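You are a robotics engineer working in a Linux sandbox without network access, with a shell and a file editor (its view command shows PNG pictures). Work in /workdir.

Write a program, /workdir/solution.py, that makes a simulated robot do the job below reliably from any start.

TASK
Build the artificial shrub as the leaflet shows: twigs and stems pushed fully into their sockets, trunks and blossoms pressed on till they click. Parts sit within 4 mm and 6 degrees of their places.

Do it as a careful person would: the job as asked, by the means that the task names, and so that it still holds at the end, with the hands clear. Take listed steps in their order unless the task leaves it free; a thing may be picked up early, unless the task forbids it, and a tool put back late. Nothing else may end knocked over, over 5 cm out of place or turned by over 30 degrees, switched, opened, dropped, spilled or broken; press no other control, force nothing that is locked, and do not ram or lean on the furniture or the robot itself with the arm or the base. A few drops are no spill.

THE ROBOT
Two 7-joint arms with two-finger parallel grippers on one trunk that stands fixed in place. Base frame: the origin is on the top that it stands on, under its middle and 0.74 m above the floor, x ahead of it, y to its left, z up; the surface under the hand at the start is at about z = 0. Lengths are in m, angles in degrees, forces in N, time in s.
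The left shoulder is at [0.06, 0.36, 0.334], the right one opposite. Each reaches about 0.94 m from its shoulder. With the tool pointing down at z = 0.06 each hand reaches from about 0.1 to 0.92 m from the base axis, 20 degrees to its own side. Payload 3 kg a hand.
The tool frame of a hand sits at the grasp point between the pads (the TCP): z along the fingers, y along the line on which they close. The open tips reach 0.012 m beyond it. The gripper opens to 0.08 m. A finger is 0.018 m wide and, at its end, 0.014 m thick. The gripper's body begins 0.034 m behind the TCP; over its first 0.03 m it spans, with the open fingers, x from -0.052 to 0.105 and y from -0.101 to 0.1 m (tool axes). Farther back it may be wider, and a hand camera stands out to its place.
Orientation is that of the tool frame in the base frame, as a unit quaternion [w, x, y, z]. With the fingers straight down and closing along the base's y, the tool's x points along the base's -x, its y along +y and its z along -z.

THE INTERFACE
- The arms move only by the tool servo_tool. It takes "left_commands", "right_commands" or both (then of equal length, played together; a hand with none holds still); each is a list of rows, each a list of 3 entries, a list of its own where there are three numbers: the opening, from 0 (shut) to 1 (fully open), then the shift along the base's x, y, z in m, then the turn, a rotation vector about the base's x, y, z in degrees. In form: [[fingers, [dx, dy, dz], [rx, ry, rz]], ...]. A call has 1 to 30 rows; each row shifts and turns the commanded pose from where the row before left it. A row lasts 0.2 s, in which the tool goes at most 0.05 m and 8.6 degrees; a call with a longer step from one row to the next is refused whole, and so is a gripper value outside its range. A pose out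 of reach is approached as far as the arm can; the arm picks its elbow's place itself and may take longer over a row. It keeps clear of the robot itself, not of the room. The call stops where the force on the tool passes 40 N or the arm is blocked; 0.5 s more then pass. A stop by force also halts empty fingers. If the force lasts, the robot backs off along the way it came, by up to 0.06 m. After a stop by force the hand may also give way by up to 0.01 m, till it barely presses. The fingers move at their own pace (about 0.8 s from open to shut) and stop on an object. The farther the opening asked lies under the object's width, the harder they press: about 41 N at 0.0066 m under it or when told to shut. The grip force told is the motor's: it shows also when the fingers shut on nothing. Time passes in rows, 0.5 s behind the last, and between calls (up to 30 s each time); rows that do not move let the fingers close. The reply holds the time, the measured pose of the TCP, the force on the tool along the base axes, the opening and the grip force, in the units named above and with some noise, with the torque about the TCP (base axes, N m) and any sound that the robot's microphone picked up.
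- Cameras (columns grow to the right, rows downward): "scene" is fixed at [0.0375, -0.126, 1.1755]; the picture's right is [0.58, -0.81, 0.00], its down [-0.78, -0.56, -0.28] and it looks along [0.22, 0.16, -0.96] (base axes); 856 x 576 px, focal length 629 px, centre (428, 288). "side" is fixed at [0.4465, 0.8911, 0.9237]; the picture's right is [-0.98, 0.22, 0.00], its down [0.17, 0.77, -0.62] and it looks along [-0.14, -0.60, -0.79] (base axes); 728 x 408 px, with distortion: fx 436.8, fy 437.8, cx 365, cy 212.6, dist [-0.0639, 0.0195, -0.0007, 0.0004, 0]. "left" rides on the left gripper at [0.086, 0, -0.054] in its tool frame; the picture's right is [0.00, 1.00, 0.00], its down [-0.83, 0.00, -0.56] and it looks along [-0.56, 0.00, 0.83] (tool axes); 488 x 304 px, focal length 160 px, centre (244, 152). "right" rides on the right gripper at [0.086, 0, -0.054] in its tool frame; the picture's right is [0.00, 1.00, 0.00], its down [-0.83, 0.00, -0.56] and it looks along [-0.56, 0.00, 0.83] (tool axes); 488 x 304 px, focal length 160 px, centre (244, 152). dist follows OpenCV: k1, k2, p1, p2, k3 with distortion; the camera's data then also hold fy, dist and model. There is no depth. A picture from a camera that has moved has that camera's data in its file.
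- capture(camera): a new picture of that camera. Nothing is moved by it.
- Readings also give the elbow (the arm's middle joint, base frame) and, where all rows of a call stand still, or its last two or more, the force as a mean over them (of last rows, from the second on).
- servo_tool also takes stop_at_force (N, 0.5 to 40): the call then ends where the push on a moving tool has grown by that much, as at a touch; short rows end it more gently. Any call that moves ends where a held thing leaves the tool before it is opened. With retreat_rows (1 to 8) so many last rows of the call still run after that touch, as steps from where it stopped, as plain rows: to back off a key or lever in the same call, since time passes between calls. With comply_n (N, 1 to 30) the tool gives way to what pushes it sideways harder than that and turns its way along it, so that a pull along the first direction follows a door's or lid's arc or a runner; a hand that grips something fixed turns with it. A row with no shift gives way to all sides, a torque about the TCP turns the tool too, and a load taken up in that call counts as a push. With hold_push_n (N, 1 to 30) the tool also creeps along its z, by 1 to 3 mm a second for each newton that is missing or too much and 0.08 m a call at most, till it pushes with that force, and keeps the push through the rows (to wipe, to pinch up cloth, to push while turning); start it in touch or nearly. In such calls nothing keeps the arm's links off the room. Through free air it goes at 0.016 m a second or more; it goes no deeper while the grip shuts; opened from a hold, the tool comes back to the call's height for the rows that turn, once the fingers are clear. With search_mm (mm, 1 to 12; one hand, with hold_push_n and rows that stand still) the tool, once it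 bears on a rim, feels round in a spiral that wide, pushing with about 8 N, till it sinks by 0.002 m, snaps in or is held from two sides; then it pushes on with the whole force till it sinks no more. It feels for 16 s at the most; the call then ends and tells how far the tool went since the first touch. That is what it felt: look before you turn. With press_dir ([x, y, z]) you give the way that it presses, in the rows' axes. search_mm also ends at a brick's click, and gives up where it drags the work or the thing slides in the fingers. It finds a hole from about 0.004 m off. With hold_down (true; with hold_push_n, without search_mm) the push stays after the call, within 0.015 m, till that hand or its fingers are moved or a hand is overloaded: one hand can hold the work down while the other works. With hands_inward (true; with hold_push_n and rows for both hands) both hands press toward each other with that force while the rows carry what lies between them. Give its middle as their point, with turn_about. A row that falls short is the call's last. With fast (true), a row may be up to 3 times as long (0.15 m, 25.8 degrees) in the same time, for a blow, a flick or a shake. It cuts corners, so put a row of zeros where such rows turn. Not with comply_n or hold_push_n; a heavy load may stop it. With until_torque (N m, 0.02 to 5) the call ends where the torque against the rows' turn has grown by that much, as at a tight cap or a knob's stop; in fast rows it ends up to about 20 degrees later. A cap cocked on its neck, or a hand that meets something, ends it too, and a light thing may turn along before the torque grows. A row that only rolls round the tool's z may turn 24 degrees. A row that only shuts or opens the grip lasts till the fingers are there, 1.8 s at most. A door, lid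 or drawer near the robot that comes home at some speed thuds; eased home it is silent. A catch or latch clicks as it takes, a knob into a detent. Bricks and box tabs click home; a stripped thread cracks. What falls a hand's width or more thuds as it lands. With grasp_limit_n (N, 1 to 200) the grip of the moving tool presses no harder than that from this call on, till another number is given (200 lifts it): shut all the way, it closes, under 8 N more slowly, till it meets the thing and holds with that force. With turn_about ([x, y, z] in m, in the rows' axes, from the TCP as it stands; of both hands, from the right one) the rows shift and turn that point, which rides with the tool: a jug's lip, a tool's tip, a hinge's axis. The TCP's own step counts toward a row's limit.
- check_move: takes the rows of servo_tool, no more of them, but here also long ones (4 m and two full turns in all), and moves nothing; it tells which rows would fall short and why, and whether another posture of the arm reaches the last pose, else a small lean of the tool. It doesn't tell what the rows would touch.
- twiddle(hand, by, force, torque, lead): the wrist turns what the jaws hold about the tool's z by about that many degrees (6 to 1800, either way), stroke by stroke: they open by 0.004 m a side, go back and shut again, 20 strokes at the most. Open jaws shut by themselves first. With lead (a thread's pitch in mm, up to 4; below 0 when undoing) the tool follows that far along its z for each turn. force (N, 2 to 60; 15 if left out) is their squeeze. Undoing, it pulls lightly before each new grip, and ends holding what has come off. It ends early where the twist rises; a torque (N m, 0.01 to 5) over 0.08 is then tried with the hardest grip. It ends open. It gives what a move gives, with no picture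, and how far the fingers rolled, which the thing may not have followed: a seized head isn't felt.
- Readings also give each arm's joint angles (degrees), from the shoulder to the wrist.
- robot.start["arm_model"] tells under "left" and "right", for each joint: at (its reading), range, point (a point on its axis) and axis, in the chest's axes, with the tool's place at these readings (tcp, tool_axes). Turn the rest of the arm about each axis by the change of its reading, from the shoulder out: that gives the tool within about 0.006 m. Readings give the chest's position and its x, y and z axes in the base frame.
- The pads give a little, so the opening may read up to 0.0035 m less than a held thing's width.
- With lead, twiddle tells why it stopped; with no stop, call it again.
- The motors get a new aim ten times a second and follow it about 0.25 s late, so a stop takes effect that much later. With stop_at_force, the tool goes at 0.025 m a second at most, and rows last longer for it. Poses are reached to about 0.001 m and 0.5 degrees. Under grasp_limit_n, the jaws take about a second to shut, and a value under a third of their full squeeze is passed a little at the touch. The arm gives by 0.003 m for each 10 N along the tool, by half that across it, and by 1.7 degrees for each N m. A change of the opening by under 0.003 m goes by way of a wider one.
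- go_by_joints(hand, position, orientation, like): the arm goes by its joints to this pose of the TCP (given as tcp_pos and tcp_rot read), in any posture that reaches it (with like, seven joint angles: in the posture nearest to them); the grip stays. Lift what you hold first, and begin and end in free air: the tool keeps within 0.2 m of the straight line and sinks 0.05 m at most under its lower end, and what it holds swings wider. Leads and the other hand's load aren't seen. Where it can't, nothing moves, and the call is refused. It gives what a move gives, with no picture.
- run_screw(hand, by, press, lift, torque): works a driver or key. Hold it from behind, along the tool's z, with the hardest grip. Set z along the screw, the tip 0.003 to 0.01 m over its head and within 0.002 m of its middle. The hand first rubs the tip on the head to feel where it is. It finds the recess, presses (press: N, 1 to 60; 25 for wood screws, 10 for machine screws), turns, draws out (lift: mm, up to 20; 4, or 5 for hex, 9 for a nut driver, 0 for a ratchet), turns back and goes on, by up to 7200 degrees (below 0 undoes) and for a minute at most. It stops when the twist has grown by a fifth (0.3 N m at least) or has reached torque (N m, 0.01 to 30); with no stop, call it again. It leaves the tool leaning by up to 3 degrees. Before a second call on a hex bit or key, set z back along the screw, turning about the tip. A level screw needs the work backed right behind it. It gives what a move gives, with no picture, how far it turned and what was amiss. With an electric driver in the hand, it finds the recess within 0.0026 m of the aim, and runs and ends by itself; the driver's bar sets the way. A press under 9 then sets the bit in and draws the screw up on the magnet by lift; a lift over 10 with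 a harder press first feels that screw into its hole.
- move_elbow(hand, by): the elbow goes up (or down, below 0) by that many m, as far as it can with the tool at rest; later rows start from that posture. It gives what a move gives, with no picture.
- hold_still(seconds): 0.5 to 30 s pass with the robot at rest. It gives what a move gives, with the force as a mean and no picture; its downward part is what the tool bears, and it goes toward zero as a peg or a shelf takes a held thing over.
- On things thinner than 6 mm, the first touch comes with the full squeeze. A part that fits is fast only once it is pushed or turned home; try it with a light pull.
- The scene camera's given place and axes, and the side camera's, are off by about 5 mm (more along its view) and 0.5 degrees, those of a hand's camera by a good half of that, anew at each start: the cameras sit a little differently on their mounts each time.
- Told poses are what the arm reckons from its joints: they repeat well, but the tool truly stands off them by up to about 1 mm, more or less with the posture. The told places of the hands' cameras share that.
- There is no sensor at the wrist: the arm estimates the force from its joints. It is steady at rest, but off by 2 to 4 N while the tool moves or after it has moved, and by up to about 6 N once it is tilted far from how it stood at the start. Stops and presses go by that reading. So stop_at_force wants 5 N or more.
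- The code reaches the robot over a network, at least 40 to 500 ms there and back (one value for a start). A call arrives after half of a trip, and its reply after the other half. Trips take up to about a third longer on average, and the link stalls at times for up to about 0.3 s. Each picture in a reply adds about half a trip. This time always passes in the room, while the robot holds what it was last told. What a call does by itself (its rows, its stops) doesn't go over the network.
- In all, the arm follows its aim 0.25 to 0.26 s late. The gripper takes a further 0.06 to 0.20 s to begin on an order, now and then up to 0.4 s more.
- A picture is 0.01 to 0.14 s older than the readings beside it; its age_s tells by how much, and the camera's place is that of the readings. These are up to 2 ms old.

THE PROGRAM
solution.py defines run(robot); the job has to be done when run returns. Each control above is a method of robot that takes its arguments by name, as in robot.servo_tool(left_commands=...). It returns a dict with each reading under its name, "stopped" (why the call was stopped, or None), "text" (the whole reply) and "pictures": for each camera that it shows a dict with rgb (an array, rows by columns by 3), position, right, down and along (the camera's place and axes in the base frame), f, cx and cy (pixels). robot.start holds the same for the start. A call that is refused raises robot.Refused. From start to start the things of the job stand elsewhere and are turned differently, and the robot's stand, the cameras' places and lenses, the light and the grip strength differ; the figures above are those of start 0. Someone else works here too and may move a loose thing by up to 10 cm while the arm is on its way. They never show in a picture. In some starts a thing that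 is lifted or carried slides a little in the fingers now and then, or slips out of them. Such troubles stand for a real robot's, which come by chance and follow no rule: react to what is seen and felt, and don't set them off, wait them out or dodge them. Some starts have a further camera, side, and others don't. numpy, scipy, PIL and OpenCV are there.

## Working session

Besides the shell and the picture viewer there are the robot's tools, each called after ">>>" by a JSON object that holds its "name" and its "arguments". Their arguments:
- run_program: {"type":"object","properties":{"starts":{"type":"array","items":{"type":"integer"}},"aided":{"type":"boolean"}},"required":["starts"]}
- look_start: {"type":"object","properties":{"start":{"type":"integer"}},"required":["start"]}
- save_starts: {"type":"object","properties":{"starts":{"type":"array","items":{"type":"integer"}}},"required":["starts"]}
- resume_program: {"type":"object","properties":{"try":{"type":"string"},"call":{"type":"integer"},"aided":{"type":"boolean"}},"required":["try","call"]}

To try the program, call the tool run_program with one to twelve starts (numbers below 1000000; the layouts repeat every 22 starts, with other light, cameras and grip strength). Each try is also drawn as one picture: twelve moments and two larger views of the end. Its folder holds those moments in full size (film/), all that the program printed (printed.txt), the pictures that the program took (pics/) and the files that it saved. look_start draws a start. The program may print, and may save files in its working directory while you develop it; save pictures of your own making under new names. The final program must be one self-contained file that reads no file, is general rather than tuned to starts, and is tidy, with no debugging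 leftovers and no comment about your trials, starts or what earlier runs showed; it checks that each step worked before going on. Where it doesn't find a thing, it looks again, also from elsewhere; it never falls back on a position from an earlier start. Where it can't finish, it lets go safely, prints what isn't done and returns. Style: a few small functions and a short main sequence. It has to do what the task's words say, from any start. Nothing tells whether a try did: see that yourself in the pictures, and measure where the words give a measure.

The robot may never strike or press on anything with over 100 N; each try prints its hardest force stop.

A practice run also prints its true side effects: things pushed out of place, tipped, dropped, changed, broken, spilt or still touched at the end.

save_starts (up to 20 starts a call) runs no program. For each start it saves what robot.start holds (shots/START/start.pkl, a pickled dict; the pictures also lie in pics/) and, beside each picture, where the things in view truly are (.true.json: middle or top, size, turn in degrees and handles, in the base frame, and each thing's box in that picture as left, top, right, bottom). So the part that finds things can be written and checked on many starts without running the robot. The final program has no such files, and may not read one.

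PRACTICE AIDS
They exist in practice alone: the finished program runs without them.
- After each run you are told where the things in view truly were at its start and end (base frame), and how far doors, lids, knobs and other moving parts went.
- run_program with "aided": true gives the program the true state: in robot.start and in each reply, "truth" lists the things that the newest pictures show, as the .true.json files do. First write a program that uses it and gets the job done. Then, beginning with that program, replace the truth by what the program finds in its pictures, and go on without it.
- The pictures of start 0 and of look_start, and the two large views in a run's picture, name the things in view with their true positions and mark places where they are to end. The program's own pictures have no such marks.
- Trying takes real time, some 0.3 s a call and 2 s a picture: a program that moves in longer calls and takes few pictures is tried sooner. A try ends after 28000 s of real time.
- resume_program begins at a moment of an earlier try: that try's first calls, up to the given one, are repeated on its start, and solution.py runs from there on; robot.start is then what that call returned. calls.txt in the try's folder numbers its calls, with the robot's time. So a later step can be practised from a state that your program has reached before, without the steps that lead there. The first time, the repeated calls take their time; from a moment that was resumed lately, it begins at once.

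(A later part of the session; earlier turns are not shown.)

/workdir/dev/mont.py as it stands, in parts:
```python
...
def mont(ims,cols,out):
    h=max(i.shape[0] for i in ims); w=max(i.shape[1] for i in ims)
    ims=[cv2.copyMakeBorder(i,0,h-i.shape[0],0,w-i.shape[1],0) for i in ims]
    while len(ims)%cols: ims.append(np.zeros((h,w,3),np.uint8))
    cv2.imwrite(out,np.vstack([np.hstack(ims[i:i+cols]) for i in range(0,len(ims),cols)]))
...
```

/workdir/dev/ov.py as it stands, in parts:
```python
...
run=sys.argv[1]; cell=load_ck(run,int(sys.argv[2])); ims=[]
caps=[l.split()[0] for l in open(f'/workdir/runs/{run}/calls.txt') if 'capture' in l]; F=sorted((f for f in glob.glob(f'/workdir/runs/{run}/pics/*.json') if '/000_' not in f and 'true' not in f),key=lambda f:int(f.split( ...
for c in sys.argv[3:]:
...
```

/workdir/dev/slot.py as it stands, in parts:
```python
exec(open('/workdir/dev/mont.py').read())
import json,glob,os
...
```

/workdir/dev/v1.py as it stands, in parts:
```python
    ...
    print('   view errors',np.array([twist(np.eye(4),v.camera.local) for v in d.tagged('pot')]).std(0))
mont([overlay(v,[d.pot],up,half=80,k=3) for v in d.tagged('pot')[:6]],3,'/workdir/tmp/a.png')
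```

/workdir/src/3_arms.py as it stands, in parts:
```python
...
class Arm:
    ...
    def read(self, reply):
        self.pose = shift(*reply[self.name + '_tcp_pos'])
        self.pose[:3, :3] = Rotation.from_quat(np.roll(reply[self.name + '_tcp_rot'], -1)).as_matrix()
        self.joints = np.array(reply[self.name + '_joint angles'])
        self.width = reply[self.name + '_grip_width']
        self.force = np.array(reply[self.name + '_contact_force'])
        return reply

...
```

>>> {"name": "run_program", "arguments": {"starts": [63,65,67,68,70,71,72,75,76,77,100,102]}}

```text
start 63: the program ran to its end; ended at 807 s after 574 calls; force stops 0; side effects: none; picture: runs/044_start63/film.png
truly, at the start (base frame, m): green moss ring middle [0.275, -0.394, 0.008], turned 121.0 degrees; leafy twig middle [0.46, 0.505, 0.076], turned -95.0 degrees; leafy twig middle [0.203, 0.46, 0.076], turned 62.0 degrees; leafy twig middle [0.152, 0.139, 0.076], turned -171.0 degrees; leafy twig middle [0.499, 0.101, 0.076], turned -144.0 degrees; flower stem middle [0.45, -0.065, 0.045], turned 83.0 degrees; flower stem middle [0.094, -0.149, 0.045], turned -148.0 degrees; flower stem middle [0.362, -0.246, 0.055], turned -37.0 degrees; long lower trunk middle [0.279, 0.33, 0.061], turned -91.0 degrees; short upper trunk middle [0.461, 0.291, 0.04], turned 76.0 degrees; pink camellia blossom middle [0.12, 0.046, 0.015], turned 160.0 degrees; pink camellia blossom middle [0.228, -0.197, 0.015], turned 99.0 degrees; pink camellia blossom middle [0.443, -0.343, 0.015], turned -81.0 degrees; leaflet middle [0.609, -0.334, 0.133], turned -93.0 degrees; leaflet middle [0.896, 0.4, 0.133], turned 90.0 degrees; stem block middle [0.35, -0.159, 0.013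], turned -82.0 degrees
truly, at the end (base frame, m): green moss ring middle [0.321, 0.05, 0.074], turned 32.0 degrees; leafy twig middle [0.321, -0.036, 0.136], turned -4.0 degrees; leafy twig middle [0.397, 0.051, 0.179], turned -121.0 degrees; leafy twig middle [0.243, 0.049, 0.179], turned 162.0 degrees; leafy twig middle [0.318, 0.136, 0.136], turned -146.0 degrees; flower stem middle [0.319, 0.099, 0.214], turned 138.0 degrees; flower stem middle [0.322, 0.001, 0.214], turned -135.0 degrees; flower stem middle [0.32, 0.05, 0.253], turned -30.0 degrees; long lower trunk middle [0.32, 0.05, 0.111], turned -89.0 degrees; short upper trunk middle [0.32, 0.05, 0.188], turned 92.0 degrees; pink camellia blossom middle [0.32, 0.05, 0.303], turned 133.0 degrees; pink camellia blossom middle [0.323, -0.038, 0.246], turned 112.0 degrees; pink camellia blossom middle [0.318, 0.138, 0.246], turned 166.0 degrees
The shrub is built.

start 65: the program ran to its end; ended at 1577 s after 1081 calls; force stops 0; side effects: none; picture: runs/044_start65/film.png
truly, at the start (base frame, m): green moss ring middle [0.342, -0.351, 0.008], turned -89.0 degrees; leafy twig middle [0.536, 0.495, 0.076], turned -38.0 degrees; leafy twig middle [0.278, 0.441, 0.076], turned 42.0 degrees; leafy twig middle [0.482, 0.275, 0.086], turned -27.0 degrees; leafy twig middle [0.511, 0.188, 0.086], turned -27.0 degrees; flower stem middle [0.5, 0.036, 0.045], turned 145.0 degrees; flower stem middle [0.298, -0.167, 0.045], turned 69.0 degrees; flower stem middle [0.331, -0.45, 0.045], turned -73.0 degrees; long lower trunk middle [0.216, 0.243, 0.053], turned -96.0 degrees; short upper trunk middle [0.141, 0.097, 0.04], turned -150.0 degrees; pink camellia blossom middle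 [0.188, 0.0, 0.015], turned 154.0 degrees; pink camellia blossom middle [0.278, -0.068, 0.015], turned -43.0 degrees; pink camellia blossom middle [0.057, -0.205, 0.015], turned 143.0 degrees; leaflet middle [0.553, -0.306, 0.133], turned -91.0 degrees; stem block middle [0.36, -0.19, 0.013], turned -90.0 degrees; twig block middle [0.468, 0.319, 0.013], turned -72.0 degrees
truly, at the end (base frame, m): green moss ring middle [0.321, 0.051, 0.074], turned -96.0 degrees; leafy twig middle [0.32, 0.136, 0.136], turned -65.0 degrees; leafy twig middle [0.397, 0.05, 0.179], turned -135.0 degrees; leafy twig middle [0.243, 0.049, 0.179], turned 97.0 degrees; leafy twig middle [0.32, -0.036, 0.137], turned 0.0 degrees; flower stem middle [0.612, 0.05, 0.017], turned 145.0 degrees; flower stem middle [0.298, -0.167, 0.045], turned 69.0 degrees; flower stem middle [0.331, -0.45, 0.045], turned -73.0 degrees; long lower trunk middle [0.32, 0.05, 0.111], turned -90.0 degrees; short upper trunk middle [0.132, 0.202, 0.009], turned -150.0 degrees; pink camellia blossom middle [0.57, 0.381, 0.015], turned -108.0 degrees; pink camellia blossom middle [0.183, -0.129, 0.015], turned -98.0 degrees; pink camellia blossom middle [0.057, -0.205, 0.015], turned 143.0 degrees
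Setback: the upper is not in the fingers as it was.
Setback: no upper is to be seen.
Setback: no loose upper is to be seen.
Setback: no loose upper is to be seen.
Setback: the upper is not in the fingers as it was.
Setback: the stem is not where it was.
Setback: the upper is not in the fingers as it was.
Setback: the upper is not in the fingers as it was.
Setback: the upper is not in the fingers as it was.
Setback: no upper can be got at.
Setback: no upper can be got at.
Setback: no upper can be got at.
Setback: no upper can be got at.
Setback: no upper can be got at.
Setback: no upper can be got at.
Setback: no upper can be got at.
Not put on: upper, stem, stem, stem, blossom, blossom, blossom.

start 67: the program ran to its end; ended at 743 s after 569 calls; force stops 0; side effects: none; picture: runs/044_start67/film.png
truly, at the start (base frame, m): green moss ring middle [0.411, -0.361, 0.008], turned -75.0 degrees; leafy twig middle [0.511, 0.523, 0.076], turned 26.0 degrees; leafy twig middle [0.214, 0.491, 0.076], turned -180.0 degrees; leafy twig middle [0.41, 0.397, 0.076], turned -13.0 degrees; leafy twig middle [0.369, 0.233, 0.086], turned -44.0 degrees; flower stem middle [0.251, -0.184, 0.045], turned 26.0 degrees; flower stem middle [0.247, -0.024, 0.045], turned -174.0 degrees; flower stem middle [0.403, -0.184, 0.045], turned -176.0 degrees; long lower trunk middle [0.155, 0.214, 0.053], turned -130.0 degrees; short upper trunk middle [0.149, 0.075, 0.04], turned 23.0 degrees; pink camellia blossom middle [0.155, -0.216, 0.015], turned -131.0 degrees; pink camellia blossom middle [0.456, 0.061, 0.015], turned 101.0 degrees; pink camellia blossom middle [0.31, -0.294, 0.015], turned 2.0 degrees; leaflet middle [0.613, -0.264, 0.133], turned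 -89.0 degrees; twig block middle [0.368, 0.371, 0.013], turned -89.0 degrees; weighted white planter middle [0.32, 0.1, 0.04], turned -90.0 degrees
truly, at the end (base frame, m): green moss ring middle [0.32, 0.1, 0.074], turned -10.0 degrees; leafy twig middle [0.32, 0.014, 0.136], turned -148.0 degrees; leafy twig middle [0.397, 0.099, 0.179], turned -55.0 degrees; leafy twig middle [0.243, 0.1, 0.179], turned 171.0 degrees; leafy twig middle [0.321, 0.186, 0.136], turned -5.0 degrees; flower stem middle [0.319, 0.051, 0.214], turned 6.0 degrees; flower stem middle [0.32, 0.1, 0.253], turned -151.0 degrees; flower stem middle [0.321, 0.149, 0.214], turned -24.0 degrees; long lower trunk middle [0.32, 0.1, 0.111], turned -90.0 degrees; short upper trunk middle [0.32, 0.1, 0.188], turned -91.0 degrees; pink camellia blossom middle [0.319, 0.012, 0.246], turned -113.0 degrees; pink camellia blossom middle [0.32, 0.1, 0.303], turned 124.0 degrees; pink camellia blossom middle [0.322, 0.188, 0.246], turned 174.0 degrees
The shrub is built.

start 68: the program ran to its end; ended at 975 s after 719 calls; force stops 0; side effects: none; picture: runs/044_start68/film.png
truly, at the start (base frame, m): green moss ring middle [0.399, -0.625, 0.008], turned 55.0 degrees; leafy twig middle [0.49, 0.353, 0.076], turned 171.0 degrees; leafy twig middle [0.505, 0.184, 0.076], turned -153.0 degrees; leafy twig middle [0.36, 0.063, 0.086], turned -45.0 degrees; leafy twig middle [0.469, -0.101, 0.076], turned 96.0 degrees; flower stem middle [0.442, -0.505, 0.045], turned -177.0 degrees; flower stem middle [0.146, -0.214, 0.045], turned 34.0 degrees; flower stem middle [0.203, -0.399, 0.045], turned -44.0 degrees; long lower trunk middle [0.12, 0.163, 0.053], turned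 -130.0 degrees; short upper trunk middle [0.152, -0.119, 0.04], turned -33.0 degrees; pink camellia blossom middle [0.157, -0.027, 0.015], turned -27.0 degrees; pink camellia blossom middle [0.449, -0.408, 0.015], turned 6.0 degrees; pink camellia blossom middle [0.222, -0.579, 0.015], turned 19.0 degrees; leaflet middle [0.599, -0.435, 0.133], turned -89.0 degrees; stem block middle [0.36, -0.39, 0.013], turned -90.0 degrees; weighted white planter middle [0.32, -0.15, 0.04], turned -90.0 degrees
truly, at the end (base frame, m): green moss ring middle [0.32, -0.15, 0.074], turned 128.0 degrees; leafy twig middle [0.243, -0.15, 0.179], turned 161.0 degrees; leafy twig middle [0.32, -0.064, 0.136], turned -65.0 degrees; leafy twig middle [0.397, -0.149, 0.179], turned -90.0 degrees; leafy twig middle [0.32, -0.236, 0.136], turned -65.0 degrees; flower stem middle [0.32, -0.199, 0.214], turned -44.0 degrees; flower stem middle [0.32, -0.101, 0.214], turned 35.0 degrees; flower stem middle [0.32, -0.15, 0.253], turned 165.0 degrees; long lower trunk middle [0.32, -0.15, 0.111], turned -90.0 degrees; short upper trunk middle [0.32, -0.15, 0.188], turned 90.0 degrees; pink camellia blossom middle [0.32, -0.062, 0.246], turned 110.0 degrees; pink camellia blossom middle [0.319, -0.238, 0.246], turned 4.0 degrees; pink camellia blossom middle [0.32, -0.15, 0.303], turned 136.0 degrees
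Setback: the stem is not where it was.
Setback: the stem is not where it was.
The shrub is built.

start 70: the program ran to its end; ended at 843 s after 603 calls; force stops 0; side effects: none; picture: runs/044_start70/film.png
truly, at the start (base frame, m): green moss ring middle [0.271, -0.426, 0.008], turned -88.0 degrees; leafy twig middle [0.432, 0.435, 0.076], turned 174.0 degrees; leafy twig middle [0.169, 0.009, 0.076], turned 123.0 degrees; leafy twig middle [0.392, 0.241, 0.076], turned 163.0 degrees; leafy twig middle [0.485, -0.039, 0.076], turned -132.0 degrees; flower stem middle [0.242, -0.298, 0.045], turned 21.0 degrees; flower stem middle [0.451, -0.206, 0.045], turned -173.0 degrees; flower stem middle [0.376, -0.53, 0.045], turned 64.0 degrees; long lower trunk middle [0.098, 0.194, 0.053], turned -162.0 degrees; short upper trunk middle [0.269, 0.342, 0.04], turned -130.0 degrees; pink camellia blossom middle [0.162, -0.165, 0.015], turned -21.0 degrees; pink camellia blossom middle [0.188, -0.451, 0.015], turned 169.0 degrees; pink camellia blossom middle [0.454, -0.378, 0.015], turned -106.0 degrees; leaflet middle [0.618, -0.39, 0.133], turned -89.0 degrees; stem block middle [0.36, -0.29, 0.013], turned -90.0 degrees; twig block middle [0.35, 0.192, 0.013], turned -87.0 degrees
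truly, at the end (base frame, m): green moss ring middle [0.32, -0.05, 0.074], turned 73.0 degrees; leafy twig middle [0.243, -0.05, 0.179], turned 97.0 degrees; leafy twig middle [0.32, -0.136, 0.136], turned 16.0 degrees; leafy twig middle [0.397, -0.051, 0.179], turned 124.0 degrees; leafy twig middle [0.321, 0.036, 0.136], turned -148.0 degrees; flower stem middle [0.32, -0.05, 0.253], turned 30.0 degrees; flower stem middle [0.32, -0.099, 0.214], turned -136.0 degrees; flower stem middle [0.32, -0.001, 0.214], turned -172.0 degrees; long lower trunk middle [0.32, -0.05, 0.111], turned -90.0 degrees; short upper trunk middle [0.32, -0.05, 0.188], turned -90.0 degrees; pink camellia blossom middle [0.321, -0.138, 0.246], turned 48.0 degrees; pink camellia blossom middle [0.32, -0.05, 0.303], turned -100.0 degrees; pink camellia blossom middle [0.32, 0.038, 0.246], turned -79.0 degrees
The shrub is built.

start 71: the program ran to its end; ended at 860 s after 577 calls; force stops 0; side effects: none; picture: runs/044_start71/film.png
truly, at the start (base frame, m): green moss ring middle [0.277, -0.307, 0.008], turned -89.0 degrees; leafy twig middle [0.415, 0.569, 0.076], turned 68.0 degrees; leafy twig middle [0.369, 0.363, 0.086], turned -46.0 degrees; leafy twig middle [0.475, 0.238, 0.076], turned -164.0 degrees; leafy twig middle [0.257, 0.505, 0.076], turned -69.0 degrees; flower stem middle [0.491, 0.012, 0.045], turned 15.0 degrees; flower stem middle [0.131, -0.13, 0.045], turned 177.0 degrees; flower stem middle [0.394, -0.31, 0.045], turned -150.0 degrees; long lower trunk middle [0.176, 0.23, 0.053], turned -152.0 degrees; short upper trunk middle [0.142, 0.046, 0.04], turned -143.0 degrees; pink camellia blossom middle [0.166, -0.252, 0.015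], turned -59.0 degrees; pink camellia blossom middle [0.246, -0.067, 0.015], turned 114.0 degrees; pink camellia blossom middle [0.449, -0.13, 0.015], turned 89.0 degrees; leaflet middle [0.622, -0.275, 0.133], turned -89.0 degrees; twig block middle [0.368, 0.317, 0.013], turned -91.0 degrees; weighted white planter middle [0.32, 0.05, 0.04], turned -90.0 degrees
truly, at the end (base frame, m): green moss ring middle [0.32, 0.05, 0.074], turned -105.0 degrees; leafy twig middle [0.32, -0.036, 0.136], turned -147.0 degrees; leafy twig middle [0.243, 0.05, 0.179], turned 111.0 degrees; leafy twig middle [0.321, 0.136, 0.136], turned -16.0 degrees; leafy twig middle [0.397, 0.049, 0.179], turned 83.0 degrees; flower stem middle [0.321, 0.099, 0.214], turned -8.0 degrees; flower stem middle [0.319, 0.001, 0.214], turned -174.0 degrees; flower stem middle [0.32, 0.05, 0.253], turned -135.0 degrees; long lower trunk middle [0.32, 0.05, 0.111], turned -90.0 degrees; short upper trunk middle [0.32, 0.05, 0.188], turned 89.0 degrees; pink camellia blossom middle [0.32, 0.05, 0.303], turned -20.0 degrees; pink camellia blossom middle [0.319, -0.038, 0.246], turned 29.0 degrees; pink camellia blossom middle [0.321, 0.138, 0.246], turned -66.0 degrees
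The shrub is built.

start 72: the program ran to its end; ended at 1050 s after 669 calls; force stops 0; side effects: none; picture: runs/044_start72/film.png
truly, at the start (base frame, m): green moss ring middle [0.119, -0.598, 0.008], turned -28.0 degrees; leafy twig middle [0.38, 0.307, 0.076], turned -42.0 degrees; leafy twig middle [0.462, 0.18, 0.086], turned -29.0 degrees; leafy twig middle [0.488, 0.092, 0.086], turned -29.0 degrees; leafy twig middle [0.513, 0.003, 0.086], turned -29.0 degrees; flower stem middle [0.43, -0.345, 0.045], turned 88.0 degrees; flower stem middle [0.378, -0.515, 0.017], turned 137.0 degrees; flower stem middle [0.242, -0.551, 0.045], turned 20.0 degrees; long lower trunk middle [0.232, 0.259, 0.053], turned -177.0 degrees; short upper trunk middle [0.167, 0.057, 0.04], turned -93.0 degrees; pink camellia blossom middle [0.166, -0.178, 0.015], turned -169.0 degrees; pink camellia blossom middle [0.438, -0.232, 0.015], turned -150.0 degrees; pink camellia blossom middle [0.218, -0.299, 0.015], turned -178.0 degrees; leaflet middle [0.604, -0.439, 0.133], turned -87.0 degrees; stem block middle [0.35, -0.373, 0.013], turned -93.0 degrees; weighted white planter middle [0.32, -0.15, 0.04], turned -90.0 degrees
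truly, at the end (base frame, m): green moss ring middle [0.319, -0.15, 0.074], turned 39.0 degrees; leafy twig middle [0.397, -0.151, 0.179], turned 19.0 degrees; leafy twig middle [0.243, -0.149, 0.179], turned 153.0 degrees; leafy twig middle [0.32, -0.064, 0.136], turned -4.0 degrees; leafy twig middle [0.32, -0.236, 0.136], turned -147.0 degrees; flower stem middle [0.32, -0.199, 0.214], turned 71.0 degrees; flower stem middle [0.32, -0.15, 0.253], turned -120.0 degrees; flower stem middle [0.32, -0.101, 0.214], turned -136.0 degrees; long lower trunk middle [0.32, -0.15, 0.111], turned -90.0 degrees; short upper trunk middle [0.32, -0.15, 0.188], turned -90.0 degrees; pink camellia blossom middle [0.319, -0.062, 0.246], turned -2.0 degrees; pink camellia blossom middle [0.32, -0.15, 0.303], turned -147.0 degrees; pink camellia blossom middle [0.32, -0.238, 0.246], turned -34.0 degrees
Setback: the twig is not where it was.
The shrub is built.

start 75: the program ran to its end; ended at 1118 s after 693 calls; force stops 0; side effects: none; picture: runs/044_start75/film.png
truly, at the start (base frame, m): green moss ring middle [0.453, -0.29, 0.008], turned 10.0 degrees; leafy twig middle [0.385, 0.488, 0.076], turned -146.0 degrees; leafy twig middle [0.551, 0.251, 0.076], turned 120.0 degrees; leafy twig middle [0.46, -0.06, 0.076], turned -94.0 degrees; leafy twig middle [0.37, 0.082, 0.086], turned -45.0 degrees; flower stem middle [0.212, -0.21, 0.045], turned -11.0 degrees; flower stem middle [0.356, -0.298, 0.055], turned -49.0 degrees; flower stem middle [0.135, -0.486, 0.045], turned 144.0 degrees; long lower trunk middle [0.257, 0.343, 0.053], turned -108.0 degrees; short upper trunk middle [0.144, 0.195, 0.04], turned 59.0 degrees; pink camellia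 blossom middle [0.166, 0.033, 0.015], turned 161.0 degrees; pink camellia blossom middle [0.165, -0.074, 0.015], turned -27.0 degrees; pink camellia blossom middle [0.452, -0.418, 0.015], turned 45.0 degrees; leaflet middle [0.607, -0.362, 0.133], turned -88.0 degrees; stem block middle [0.356, -0.298, 0.013], turned -94.0 degrees; weighted white planter middle [0.32, -0.05, 0.04], turned -90.0 degrees
truly, at the end (base frame, m): green moss ring middle [0.321, -0.05, 0.074], turned 15.0 degrees; leafy twig middle [0.397, -0.05, 0.179], turned -171.0 degrees; leafy twig middle [0.242, -0.049, 0.179], turned 49.0 degrees; leafy twig middle [0.321, -0.136, 0.136], turned -115.0 degrees; leafy twig middle [0.319, 0.036, 0.136], turned -4.0 degrees; flower stem middle [0.32, -0.001, 0.214], turned -78.0 degrees; flower stem middle [0.32, -0.099, 0.214], turned -33.0 degrees; flower stem middle [0.32, -0.05, 0.253], turned -45.0 degrees; long lower trunk middle [0.32, -0.05, 0.111], turned -90.0 degrees; short upper trunk middle [0.32, -0.05, 0.188], turned 90.0 degrees; pink camellia blossom middle [0.32, -0.05, 0.303], turned -152.0 degrees; pink camellia blossom middle [0.32, -0.138, 0.246], turned 172.0 degrees; pink camellia blossom middle [0.32, 0.038, 0.246], turned 58.0 degrees
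Setback: the stem is not in the fingers as it was.
The shrub is built.

start 76: the program ran to its end; ended at 1102 s after 615 calls; force stops 0; side effects: none; picture: runs/044_start76/film.png
truly, at the start (base frame, m): green moss ring middle [0.208, -0.268, 0.008], turned 175.0 degrees; leafy twig middle [0.34, 0.342, 0.076], turned -133.0 degrees; leafy twig middle [0.517, 0.391, 0.076], turned 105.0 degrees; leafy twig middle [0.473, 0.24, 0.086], turned -41.0 degrees; leafy twig middle [0.479, 0.148, 0.086], turned -41.0 degrees; flower stem middle [0.238, -0.361, 0.045], turned -178.0 degrees; flower stem middle [0.497, -0.008, 0.045], turned -104.0 degrees; flower stem middle [0.129, -0.129, 0.045], turned -110.0 degrees; long lower trunk middle [0.179, 0.127, 0.053], turned -79.0 degrees; short upper trunk middle [0.137, 0.235, 0.04], turned 14.0 degrees; pink camellia blossom middle [0.255, -0.099, 0.015], turned 110.0 degrees; pink camellia blossom middle [0.177, -0.023, 0.015], turned -69.0 degrees; pink camellia blossom middle [0.406, -0.379, 0.015], turned -149.0 degrees; leaflet middle [0.614, -0.304, 0.133], turned -91.0 degrees; twig block middle [0.47, 0.286, 0.013], turned -86.0 degrees; stem block middle [0.36, -0.19, 0.013], turned -90.0 degrees
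truly, at the end (base frame, m): green moss ring middle [0.321, 0.05, 0.074], turned 128.0 degrees; leafy twig middle [0.397, 0.05, 0.179], turned -161.0 degrees; leafy twig middle [0.32, -0.036, 0.137], turned 156.0 degrees; leafy twig middle [0.243, 0.05, 0.179], turned 49.0 degrees; leafy twig middle [0.32, 0.136, 0.136], turned 5.0 degrees; flower stem middle [0.32, 0.05, 0.253], turned -148.0 degrees; flower stem middle [0.319, 0.099, 0.214], turned 174.0 degrees; flower stem middle [0.321, 0.001, 0.214], turned -83.0 degrees; long lower trunk middle [0.32, 0.05, 0.111], turned -90.0 degrees; short upper trunk middle [0.32, 0.05, 0.188], turned 91.0 degrees; pink camellia blossom middle [0.32, 0.05, 0.303], turned 134.0 degrees; pink camellia blossom middle [0.321, -0.038, 0.246], turned 142.0 degrees; pink camellia blossom middle [0.319, 0.138, 0.246], turned 96.0 degrees
Setback: the twig is not where it was.
The shrub is built.

start 77: the program ran to its end; ended at 709 s after 543 calls; force stops 0; side effects: none; picture: runs/044_start77/film.png
truly, at the start (base frame, m): green moss ring middle [0.164, -0.252, 0.008], turned -154.0 degrees; leafy twig middle [0.573, 0.459, 0.076], turned -165.0 degrees; leafy twig middle [0.14, 0.154, 0.076], turned -55.0 degrees; leafy twig middle [0.509, 0.275, 0.076], turned 2.0 degrees; leafy twig middle [0.33, 0.58, 0.076], turned -12.0 degrees; flower stem middle [0.296, 0.005, 0.045], turned -163.0 degrees; flower stem middle [0.346, -0.305, 0.045], turned -31.0 degrees; flower stem middle [0.421, -0.161, 0.055], turned -51.0 degrees; long lower trunk middle [0.177, 0.526, 0.053], turned -33.0 degrees; short upper trunk middle [0.317, 0.423, 0.04], turned 95.0 degrees; pink camellia blossom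 middle [0.037, -0.091, 0.015], turned -14.0 degrees; pink camellia blossom middle [0.209, -0.09, 0.015], turned -130.0 degrees; pink camellia blossom middle [0.179, 0.001, 0.015], turned -24.0 degrees; leaflet middle [0.583, -0.253, 0.133], turned -90.0 degrees; stem block middle [0.431, -0.074, 0.013], turned -96.0 degrees; twig block middle [0.37, 0.42, 0.013], turned -90.0 degrees
truly, at the end (base frame, m): green moss ring middle [0.32, 0.15, 0.074], turned 163.0 degrees; leafy twig middle [0.32, 0.064, 0.136], turned 115.0 degrees; leafy twig middle [0.397, 0.15, 0.179], turned -83.0 degrees; leafy twig middle [0.243, 0.15, 0.179], turned 96.0 degrees; leafy twig middle [0.32, 0.236, 0.136], turned -16.0 degrees; flower stem middle [0.32, 0.199, 0.214], turned -107.0 degrees; flower stem middle [0.321, 0.101, 0.214], turned -22.0 degrees; flower stem middle [0.32, 0.15, 0.253], turned -90.0 degrees; long lower trunk middle [0.32, 0.15, 0.111], turned -90.0 degrees; short upper trunk middle [0.32, 0.15, 0.188], turned 91.0 degrees; pink camellia blossom middle [0.32, 0.15, 0.303], turned 66.0 degrees; pink camellia blossom middle [0.32, 0.238, 0.246], turned -45.0 degrees; pink camellia blossom middle [0.321, 0.062, 0.246], turned -37.0 degrees
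The shrub is built.

start 100: the program ran to its end; ended at 905 s after 685 calls; force stops 0; side effects: none; picture: runs/044_start100/film.png
truly, at the start (base frame, m): green moss ring middle [0.325, -0.46, 0.008], turned 90.0 degrees; leafy twig middle [0.221, 0.408, 0.076], turned -25.0 degrees; leafy twig middle [0.435, 0.28, 0.076], turned 47.0 degrees; leafy twig middle [0.407, 0.113, 0.076], turned 97.0 degrees; leafy twig middle [0.49, -0.005, 0.076], turned -162.0 degrees; flower stem middle [0.123, -0.093, 0.045], turned -99.0 degrees; flower stem middle [0.227, -0.364, 0.045], turned -179.0 degrees; flower stem middle [0.398, -0.282, 0.045], turned 153.0 degrees; long lower trunk middle [0.094, 0.212, 0.053], turned -60.0 degrees; short upper trunk middle [0.186, 0.149, 0.04], turned 89.0 degrees; pink camellia blossom middle [0.249, -0.199, 0.015], turned 132.0 degrees; pink camellia blossom middle [0.068, -0.174, 0.015], turned 8.0 degrees; pink camellia blossom middle [0.167, -0.18, 0.015], turned 82.0 degrees; leaflet middle [0.592, -0.379, 0.133], turned -93.0 degrees; weighted white planter middle [0.32, -0.05, 0.04], turned -90.0 degrees
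truly, at the end (base frame, m): green moss ring middle [0.32, -0.05, 0.074], turned 170.0 degrees; leafy twig middle [0.397, -0.051, 0.179], turned -161.0 degrees; leafy twig middle [0.243, -0.05, 0.179], turned 19.0 degrees; leafy twig middle [0.32, 0.036, 0.136], turned 16.0 degrees; leafy twig middle [0.32, -0.136, 0.136], turned 147.0 degrees; flower stem middle [0.319, -0.001, 0.214], turned 44.0 degrees; flower stem middle [0.32, -0.05, 0.253], turned -120.0 degrees; flower stem middle [0.321, -0.099, 0.214], turned 143.0 degrees; long lower trunk middle [0.32, -0.05, 0.111], turned -90.0 degrees; short upper trunk middle [0.32, -0.05, 0.188], turned 91.0 degrees; pink camellia blossom middle [0.321, -0.138, 0.246], turned 149.0 degrees; pink camellia blossom middle [0.32, -0.05, 0.303], turned 61.0 degrees; pink camellia blossom middle [0.319, 0.038, 0.246], turned 178.0 degrees
Setback: the twig is not where it was.
The shrub is built.

start 102: the program ran to its end; ended at 1271 s after 708 calls; force stops 0; side effects: none; picture: runs/044_start102/film.png
truly, at the start (base frame, m): green moss ring middle [0.54, -0.059, 0.008], turned -152.0 degrees; leafy twig middle [0.533, 0.356, 0.076], turned 71.0 degrees; leafy twig middle [0.168, 0.474, 0.076], turned -64.0 degrees; leafy twig middle [0.388, 0.273, 0.076], turned -16.0 degrees; leafy twig middle [0.497, 0.073, 0.076], turned 35.0 degrees; flower stem middle [0.431, -0.069, 0.045], turned -89.0 degrees; flower stem middle [0.201, -0.286, 0.045], turned -170.0 degrees; flower stem middle [0.362, -0.278, 0.045], turned 119.0 degrees; long lower trunk middle [0.2, 0.308, 0.053], turned 94.0 degrees; short upper trunk middle [0.147, 0.201, 0.04], turned 110.0 degrees; pink camellia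 blossom middle [0.3, -0.437, 0.015], turned 51.0 degrees; pink camellia blossom middle [0.181, 0.098, 0.015], turned 9.0 degrees; pink camellia blossom middle [0.151, -0.065, 0.015], turned -105.0 degrees; leaflet middle [0.6, -0.329, 0.133], turned -90.0 degrees; twig block middle [0.347, 0.307, 0.013], turned -91.0 degrees; weighted white planter middle [0.32, 0.05, 0.04], turned -90.0 degrees
truly, at the end (base frame, m): green moss ring middle [0.32, 0.05, 0.074], turned -118.0 degrees; leafy twig middle [0.32, 0.136, 0.136], turned 33.0 degrees; leafy twig middle [0.397, 0.05, 0.179], turned -111.0 degrees; leafy twig middle [0.243, 0.05, 0.179], turned 161.0 degrees; leafy twig middle [0.32, -0.036, 0.136], turned 175.0 degrees; flower stem middle [0.32, 0.099, 0.214], turned -43.0 degrees; flower stem middle [0.32, 0.05, 0.253], turned -150.0 degrees; flower stem middle [0.32, 0.001, 0.214], turned 136.0 degrees; long lower trunk middle [0.32, 0.05, 0.111], turned 90.0 degrees; short upper trunk middle [0.32, 0.05, 0.188], turned 91.0 degrees; pink camellia blossom middle [0.32, -0.038, 0.246], turned 77.0 degrees; pink camellia blossom middle [0.32, 0.05, 0.303], turned 39.0 degrees; pink camellia blossom middle [0.32, 0.138, 0.246], turned -24.0 degrees
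Setback: there is no free way for the left arm.
Setback: there is no free way for the left arm.
Setback: there is no free way for the left arm.
The shrub is built.
```

```bash
cd /workdir; grep -l 'diagonal first' runs/044*/log.txt | tr '\n' ' '; grep -v "  seat \|    push" runs/044_start65/log.txt | grep -A200 -m1 'PICK upper' | grep -v 'settle \(blossom\|twig\|lower\|ring\|planter\|.* block\)' | cut -c1-210 | head -120
```

```text
runs/044_start100/log.txt runs/044_start102/log.txt runs/044_start63/log.txt runs/044_start67/log.txt runs/044_start70/log.txt runs/044_start76/log.txt runs/044_start77/log.txt  423 #307 PICK upper [0.141 0.097 0.   ] right tilt -15 h 70 cost 0.1 [-0.  0.  1.]
 440 #315     settle upper [0.41 0.41 0.41 0.41 0.41]
 442 #318     settle upper [0.44 0.44 0.42 0.44 0.43]
 444 #319   width 0.0151 F [-0.7  0.   0. ]
 446 #322 Setback: the upper is not in the fingers as it was.
 446 #323       reply servo_tool stopped in row 1 (right hand): the held thing left the tool; the commanded pose is now the measured one
 501 #367 SURVEY 2 16 views
 501 #367     settle stem [0.79]
 501 #367     settle stem [0.71]
 501 #367     settle stem [0.68]
 501 #367    confirm upper [0.13 0.17 0.12 0.14 0.15 0.14 0.09 0.07 0.11 0.03 0.11 0.07 0.09 0.11 0.09 0.02 0.02 0.06 0.03 0.01 0.16 0.05 0.06 0.17]
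 501 #367     settle upper [0.12 0.11 0.13 0.06 0.08]
 501 #367    confirm upper [0.16 0.07 0.09 0.15 0.13 0.08 0.11 0.06 0.09 0.06 0.09 0.07 0.07 0.05 0.06 0.06 0.07 0.15 0.04 0.06 0.01 0.01 0.03 0.05]
 501 #367     settle upper [0.14 0.13 0.15 0.12 0.11]
 501 #367    confirm upper [0.14 0.09 0.14 0.11 0.11 0.07 0.1  0.13 0.04 0.13 0.12 0.07 0.07 0.08 0.08 0.05 0.05 0.06 0.02 0.16 0.05 0.14 0.06]
 501 #367     settle upper [0.15 0.16 0.16 0.14 0.19]
 501 #367 Setback: no upper is to be seen.
 584 #410 SURVEY 3 16 views
 584 #410     settle stem [0.73]
 584 #410     settle stem [0.68]
 584 #410     settle stem [0.7]
 584 #410    confirm upper [0.22 0.27 0.04 0.15 0.19 0.15 0.03 0.15 0.07 0.23 0.24 0.08 0.21 0.26 0.13 0.09 0.21 0.21 0.18 0.17 0.04 0.06 0.08 0.11]
 584 #410     settle upper [0.28 0.27 0.27 0.28 0.26]
 584 #410    confirm upper [0.18 0.24 0.13 0.17 0.12 0.08 0.02 0.19 0.09 0.09 0.13 0.08 0.09 0.16 0.21 0.18 0.16 0.04 0.17 0.21 0.16 0.18 0.2 ]
 584 #410     settle upper [0.23 0.25 0.24 0.24 0.21]
 584 #410    confirm upper [0.19 0.2  0.08 0.15 0.15 0.15 0.08 0.12 0.17 0.16 0.16 0.1  0.21 0.09 0.2  0.22 0.16 0.02 0.24 0.06 0.1  0.21 0.05]
 584 #410     settle upper [0.26 0.22 0.24 0.23 0.15]
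 584 #410 CHECKPOINT 8 call 410
 584 #410 Setback: no loose upper is to be seen.
 658 #452 SURVEY 4 16 views
 658 #452     settle stem [0.76]
 658 #452     settle stem [0.68]
 658 #452     settle stem [0.65]
 658 #452    confirm upper [0.17 0.16 0.26 0.2  0.17 0.22 0.05 0.21 0.05 0.26 0.13 0.16 0.06 0.15 0.09 0.15 0.3  0.13 0.05 0.04 0.13 0.16 0.05 0.1 ]
 658 #452     settle upper [0.26 0.32 0.27 0.24 0.3 ]
 658 #452    confirm upper [0.2  0.17 0.16 0.14 0.15 0.16 0.05 0.23 0.05 0.15 0.11 0.16 0.1  0.22 0.07 0.26 0.19 0.14 0.12 0.28 0.13 0.06 0.1 ]
 658 #452     settle upper [0.26 0.29 0.26 0.32 0.2 ]
 658 #452    confirm upper [0.17 0.21 0.06 0.08 0.21 0.16 0.14 0.14 0.17 0.05 0.07 0.05 0.25 0.09 0.09 0.17 0.13 0.17 0.23 0.05 0.14 0.14 0.13 0.03]
 658 #452     settle upper [0.25 0.23 0.27 0.29 0.27]
 658 #452 CHECKPOINT 9 call 452
 658 #452 Setback: no loose upper is to be seen.
 734 #490 SURVEY 5 16 views
 734 #490     settle stem [0.78]
 734 #490     settle stem [0.72]
 734 #490     settle stem [0.73]
 734 #490    confirm upper [0.04 0.1  0.06 0.07 0.05 0.08 0.08 0.1  0.04 0.07 0.09 0.02 0.03 0.03 0.14 0.32 0.06 0.16 0.   0.15 0.15]
 734 #490     settle upper [0.36 0.35 0.37 0.25 0.31]
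 734 #490    confirm upper [0.07 0.08 0.1  0.06 0.09 0.08 0.02 0.09 0.16 0.16 0.04 0.06 0.07 0.02 0.12 0.16 0.03 0.07 0.13 0.13 0.13 0.06]
 734 #490     settle upper [0.16 0.18 0.16 0.21 0.18]
 734 #490    confirm upper [0.1  0.07 0.05 0.06 0.1  0.05 0.16 0.1  0.07 0.09 0.02 0.07 0.07 0.19 0.01 0.13 0.75]
 734 #490     settle upper [0.73]
 734 #490 CHECKPOINT 10 call 490
 734 #490 PICK upper [0.109 0.138 0.011] right tilt 105 h 3 cost 0.4 None
 763 #491   route 78
 770 #495     settle upper [0.52 0.52 0.51 0.52 0.49]
 772 #498     settle upper [0.47 0.48 0.47 0.46 0.47]
 773 #499   width 0.0127 F [-0.8  0.4  1.6]
 775 #502     settle upper [0.2  0.21 0.1  0.13 0.17 0.07 0.22 0.13 0.08 0.11 0.15 0.18 0.21 0.18 0.12 0.1  0.05 0.08 0.2  0.21 0.21 0.21]
 775 #502 Setback: the upper is not in the fingers as it was.
 777 #503 ASIDE upper [[-0.481, -0.834, -0.27], [0.152, 0.173, 0.029]] 12
 777 #503   route 110
 796 #515     settle upper [0.29 0.37 0.41 0.39 0.37]
 796 #515   route 90
 858 #564 SURVEY 6 16 views
 858 #564     settle stem [0.76]
 858 #564     settle stem [0.68]
 858 #564     settle stem [0.7]
 858 #564     settle upper [0.75]
 858 #564 CHECKPOINT 11 call 564
 858 #564 PICK stem [0.501 0.036 0.   ] left tilt 15 h 81 cost 0.1 None
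 877 #572     settle stem [0.81]
 880 #575     settle stem [0.86]
 881 #576   width 0.0097 F [ 1.  -1.9  1.5]
 883 #579     settle stem [0.85]
 883 #579   in hand [ 0.4  0.  -0.3 -0.5 -0.2  0.1]
 883 #579 ASIDE stem [[0.0, -0.0, 1.0], [0.57, 0.019, 0.0]] 12
 892 #586     settle stem [0.]
 892 #586 Setback: the stem is not where it was.
 938 #626 SURVEY 7 16 views
 938 #626     settle stem [0.76]
 938 #626     settle stem [0.68]
 938 #626     settle stem [0.04]
 938 #626     settle upper [0.78]
 938 #626    confirm stem [0.57]
 938 #626     settle stem [0.58 0.45]
 938 #626 CHECKPOINT 12 call 626
 938 #626 PICK upper [0.152 0.173 0.011] right tilt 90 h 4 cost 0.7 None
 957 #634     settle upper [0.48 0.48 0.48 0.47 0.46]
 960 #637     settle upper [0.48 0.5  0.48 0.49 0.5 ]
 961 #638   width 0.0127 F [-0.1  1.   0.5]
 963 #641     settle upper [0.59]
 963 #641   in hand [ 0.2 -0.1 -0.5 -0.3  0.4 -0.1]
 969 #645     settle upper [0.28 0.27 0.26 0.13 0.21 0.13 0.22 0.03 0.12 0.22 0.06 0.2  0.2  0.21 0.14 0.17 0.08 0.13 0.28 0.28 0.27 0.27]
 969 #645 Setback: the upper is not in the fingers as it was.
 970 #646 ASIDE upper [[-0.5, 0.866, -0.011], [0.152, 0.165, 0.012]] 12
 983 #654     settle upper [0.73]
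1037 #698 SURVEY 8 16 views
1037 #698     settle stem [0.76]
1037 #698     settle stem [0.68]
1037 #698     settle upper [0.72]
1037 #698     settle stem [0.58]
1037 #698 CHECKPOINT 13 call 698
1037 #698 PICK upper [0.152 0.166 0.012] right tilt 90 h 4 cost 0.4 None
1054 #703     settle upper [0.66]
1056 #706     settle upper [0.66]
1057 #707   width 0.0127 F [ 0.2  0.7 -0.9]
1059 #710     settle upper [0.65]
1059 #710   in hand [-0.4 -0.6  0.  -0.9 -0.3 -0.8]
1059 #710   route 112
1064 #714     settle upper [0.27 0.15 0.25 0.14 0.02 0.12 0.22 0.1  0.11 0.19 0.05 0.19 0.19 0.23 0.13 0.13 0.09 0.09 0.27 0.27 0.27 0.26]
```

```bash
cd /workdir; grep -v "  seat \|    push" runs/044_start65/log.txt | grep -A2000 '#714 ' | grep -v 'settle \(blossom\|twig\|lower\|ring\|planter\|stem\|.* block\)' | cut -c1-170 | head -36; cat > dev/pic.py <<'E'
# python3 dev/pic.py RUN cols scale calls... -> tmp/a.png : the program's pictures by call number
import sys,glob,cv2,numpy as np
exec(open('/workdir/dev/mont.py').read())
run=sys.argv[1]; caps=[l.split()[0] for l in open(f'/workdir/runs/{run}/calls.txt') if 'capture' in l]
F=sorted((f for f in glob.glob(f'/workdir/runs/{run}/pics/*.png') if '/000_' not in f),key=lambda f:int(f.split('/')[-1].split('_')[0]))
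caps=caps[-len(F):]; ims=[]
for c in sys.argv[4:]:
    f=F[caps.index(c)]; im=(255*(cv2.imread(f)/255.)**.6).astype(np.uint8); s=float(sys.argv[3])
    im=cv2.resize(im,None,fx=s,fy=s,interpolation=cv2.INTER_CUBIC); cv2.putText(im,c+' '+f[-9:-4],(2,14),0,.5,(0,255,255),1); ims.append(im)
mont(ims,int(sys.argv[2]),'/workdir/tmp/a.png')
E
python3 dev/pic.py 044_start65 3 1.15 315 318 322 498 502 515 641 645 714
```

```text
1064 #714     settle upper [0.27 0.15 0.25 0.14 0.02 0.12 0.22 0.1  0.11 0.19 0.05 0.19 0.19 0.23 0.13 0.13 0.09 0.09 0.27 0.27 0.27 0.26]
1064 #714 Setback: the upper is not in the fingers as it was.
1066 #715 ASIDE upper [[-0.003, 1.0, -0.004], [0.15, 0.166, 0.011]] 12
1066 #715   route 135
1087 #726     settle upper [0.61]
1139 #766 SURVEY 9 16 views
1139 #766     settle upper [0.74]
1139 #766 CHECKPOINT 14 call 766
1139 #766 PICK upper [0.151 0.167 0.012] right tilt 90 h 4 cost 0.2 None
1153 #772     settle upper [0.56]
1155 #775     settle upper [0.58]
1156 #776   width 0.0127 F [-1.3 -0.1 -0.1]
1158 #779     settle upper [0.32 0.08 0.14 0.04 0.04 0.07 0.03 0.23 0.19 0.26 0.28 0.26 0.26 0.23 0.3  0.22 0.2  0.12 0.32 0.33 0.33 0.33]
1158 #779   in hand [ 0.5 -0.3  0.  -0.6 -0.6  0.5]
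1158 #779   route 62
1164 #782     settle upper [0.28 0.16 0.22 0.12 0.16 0.11 0.21 0.09 0.11 0.19 0.05 0.17 0.17 0.2  0.17 0.14 0.09 0.1  0.27 0.27 0.28 0.27]
1164 #782 Setback: the upper is not in the fingers as it was.
1166 #783 ASIDE upper [[-0.497, 0.868, -0.009], [0.152, 0.166, 0.011]] 12
1178 #790     settle upper [0.72]
1228 #832 SURVEY 10 16 views
1228 #832     settle upper [0.77]
1228 #832 CHECKPOINT 15 call 832
1228 #832 Setback: no upper can be got at.
1284 #875 SURVEY 11 16 views
1284 #875     settle upper [0.71]
1284 #875    confirm stem [0.53 0.35 0.41 0.39 0.44 0.33 0.18 0.12 0.13 0.11 0.12 0.12 0.11 0.1  0.09 0.09 0.12 0.16 0.16 0.14]
1284 #875    confirm stem [0.53 0.54 0.33 0.1  0.12 0.11 0.11 0.14 0.11 0.13 0.11 0.11 0.12 0.09 0.09 0.09 0.11 0.06 0.14 0.15 0.15 0.03 0.1  0.13]
1284 #875 CHECKPOINT 16 call 875
1284 #875 Setback: no upper can be got at.
1354 #918 SURVEY 12 16 views
1354 #918     settle upper [0.71]
1354 #918 CHECKPOINT 17 call 918
1354 #918 Setback: no upper can be got at.
1412 #956 SURVEY 13 16 views
1412 #956     settle upper [0.74]
1412 #956 CHECKPOINT 18 call 956
```

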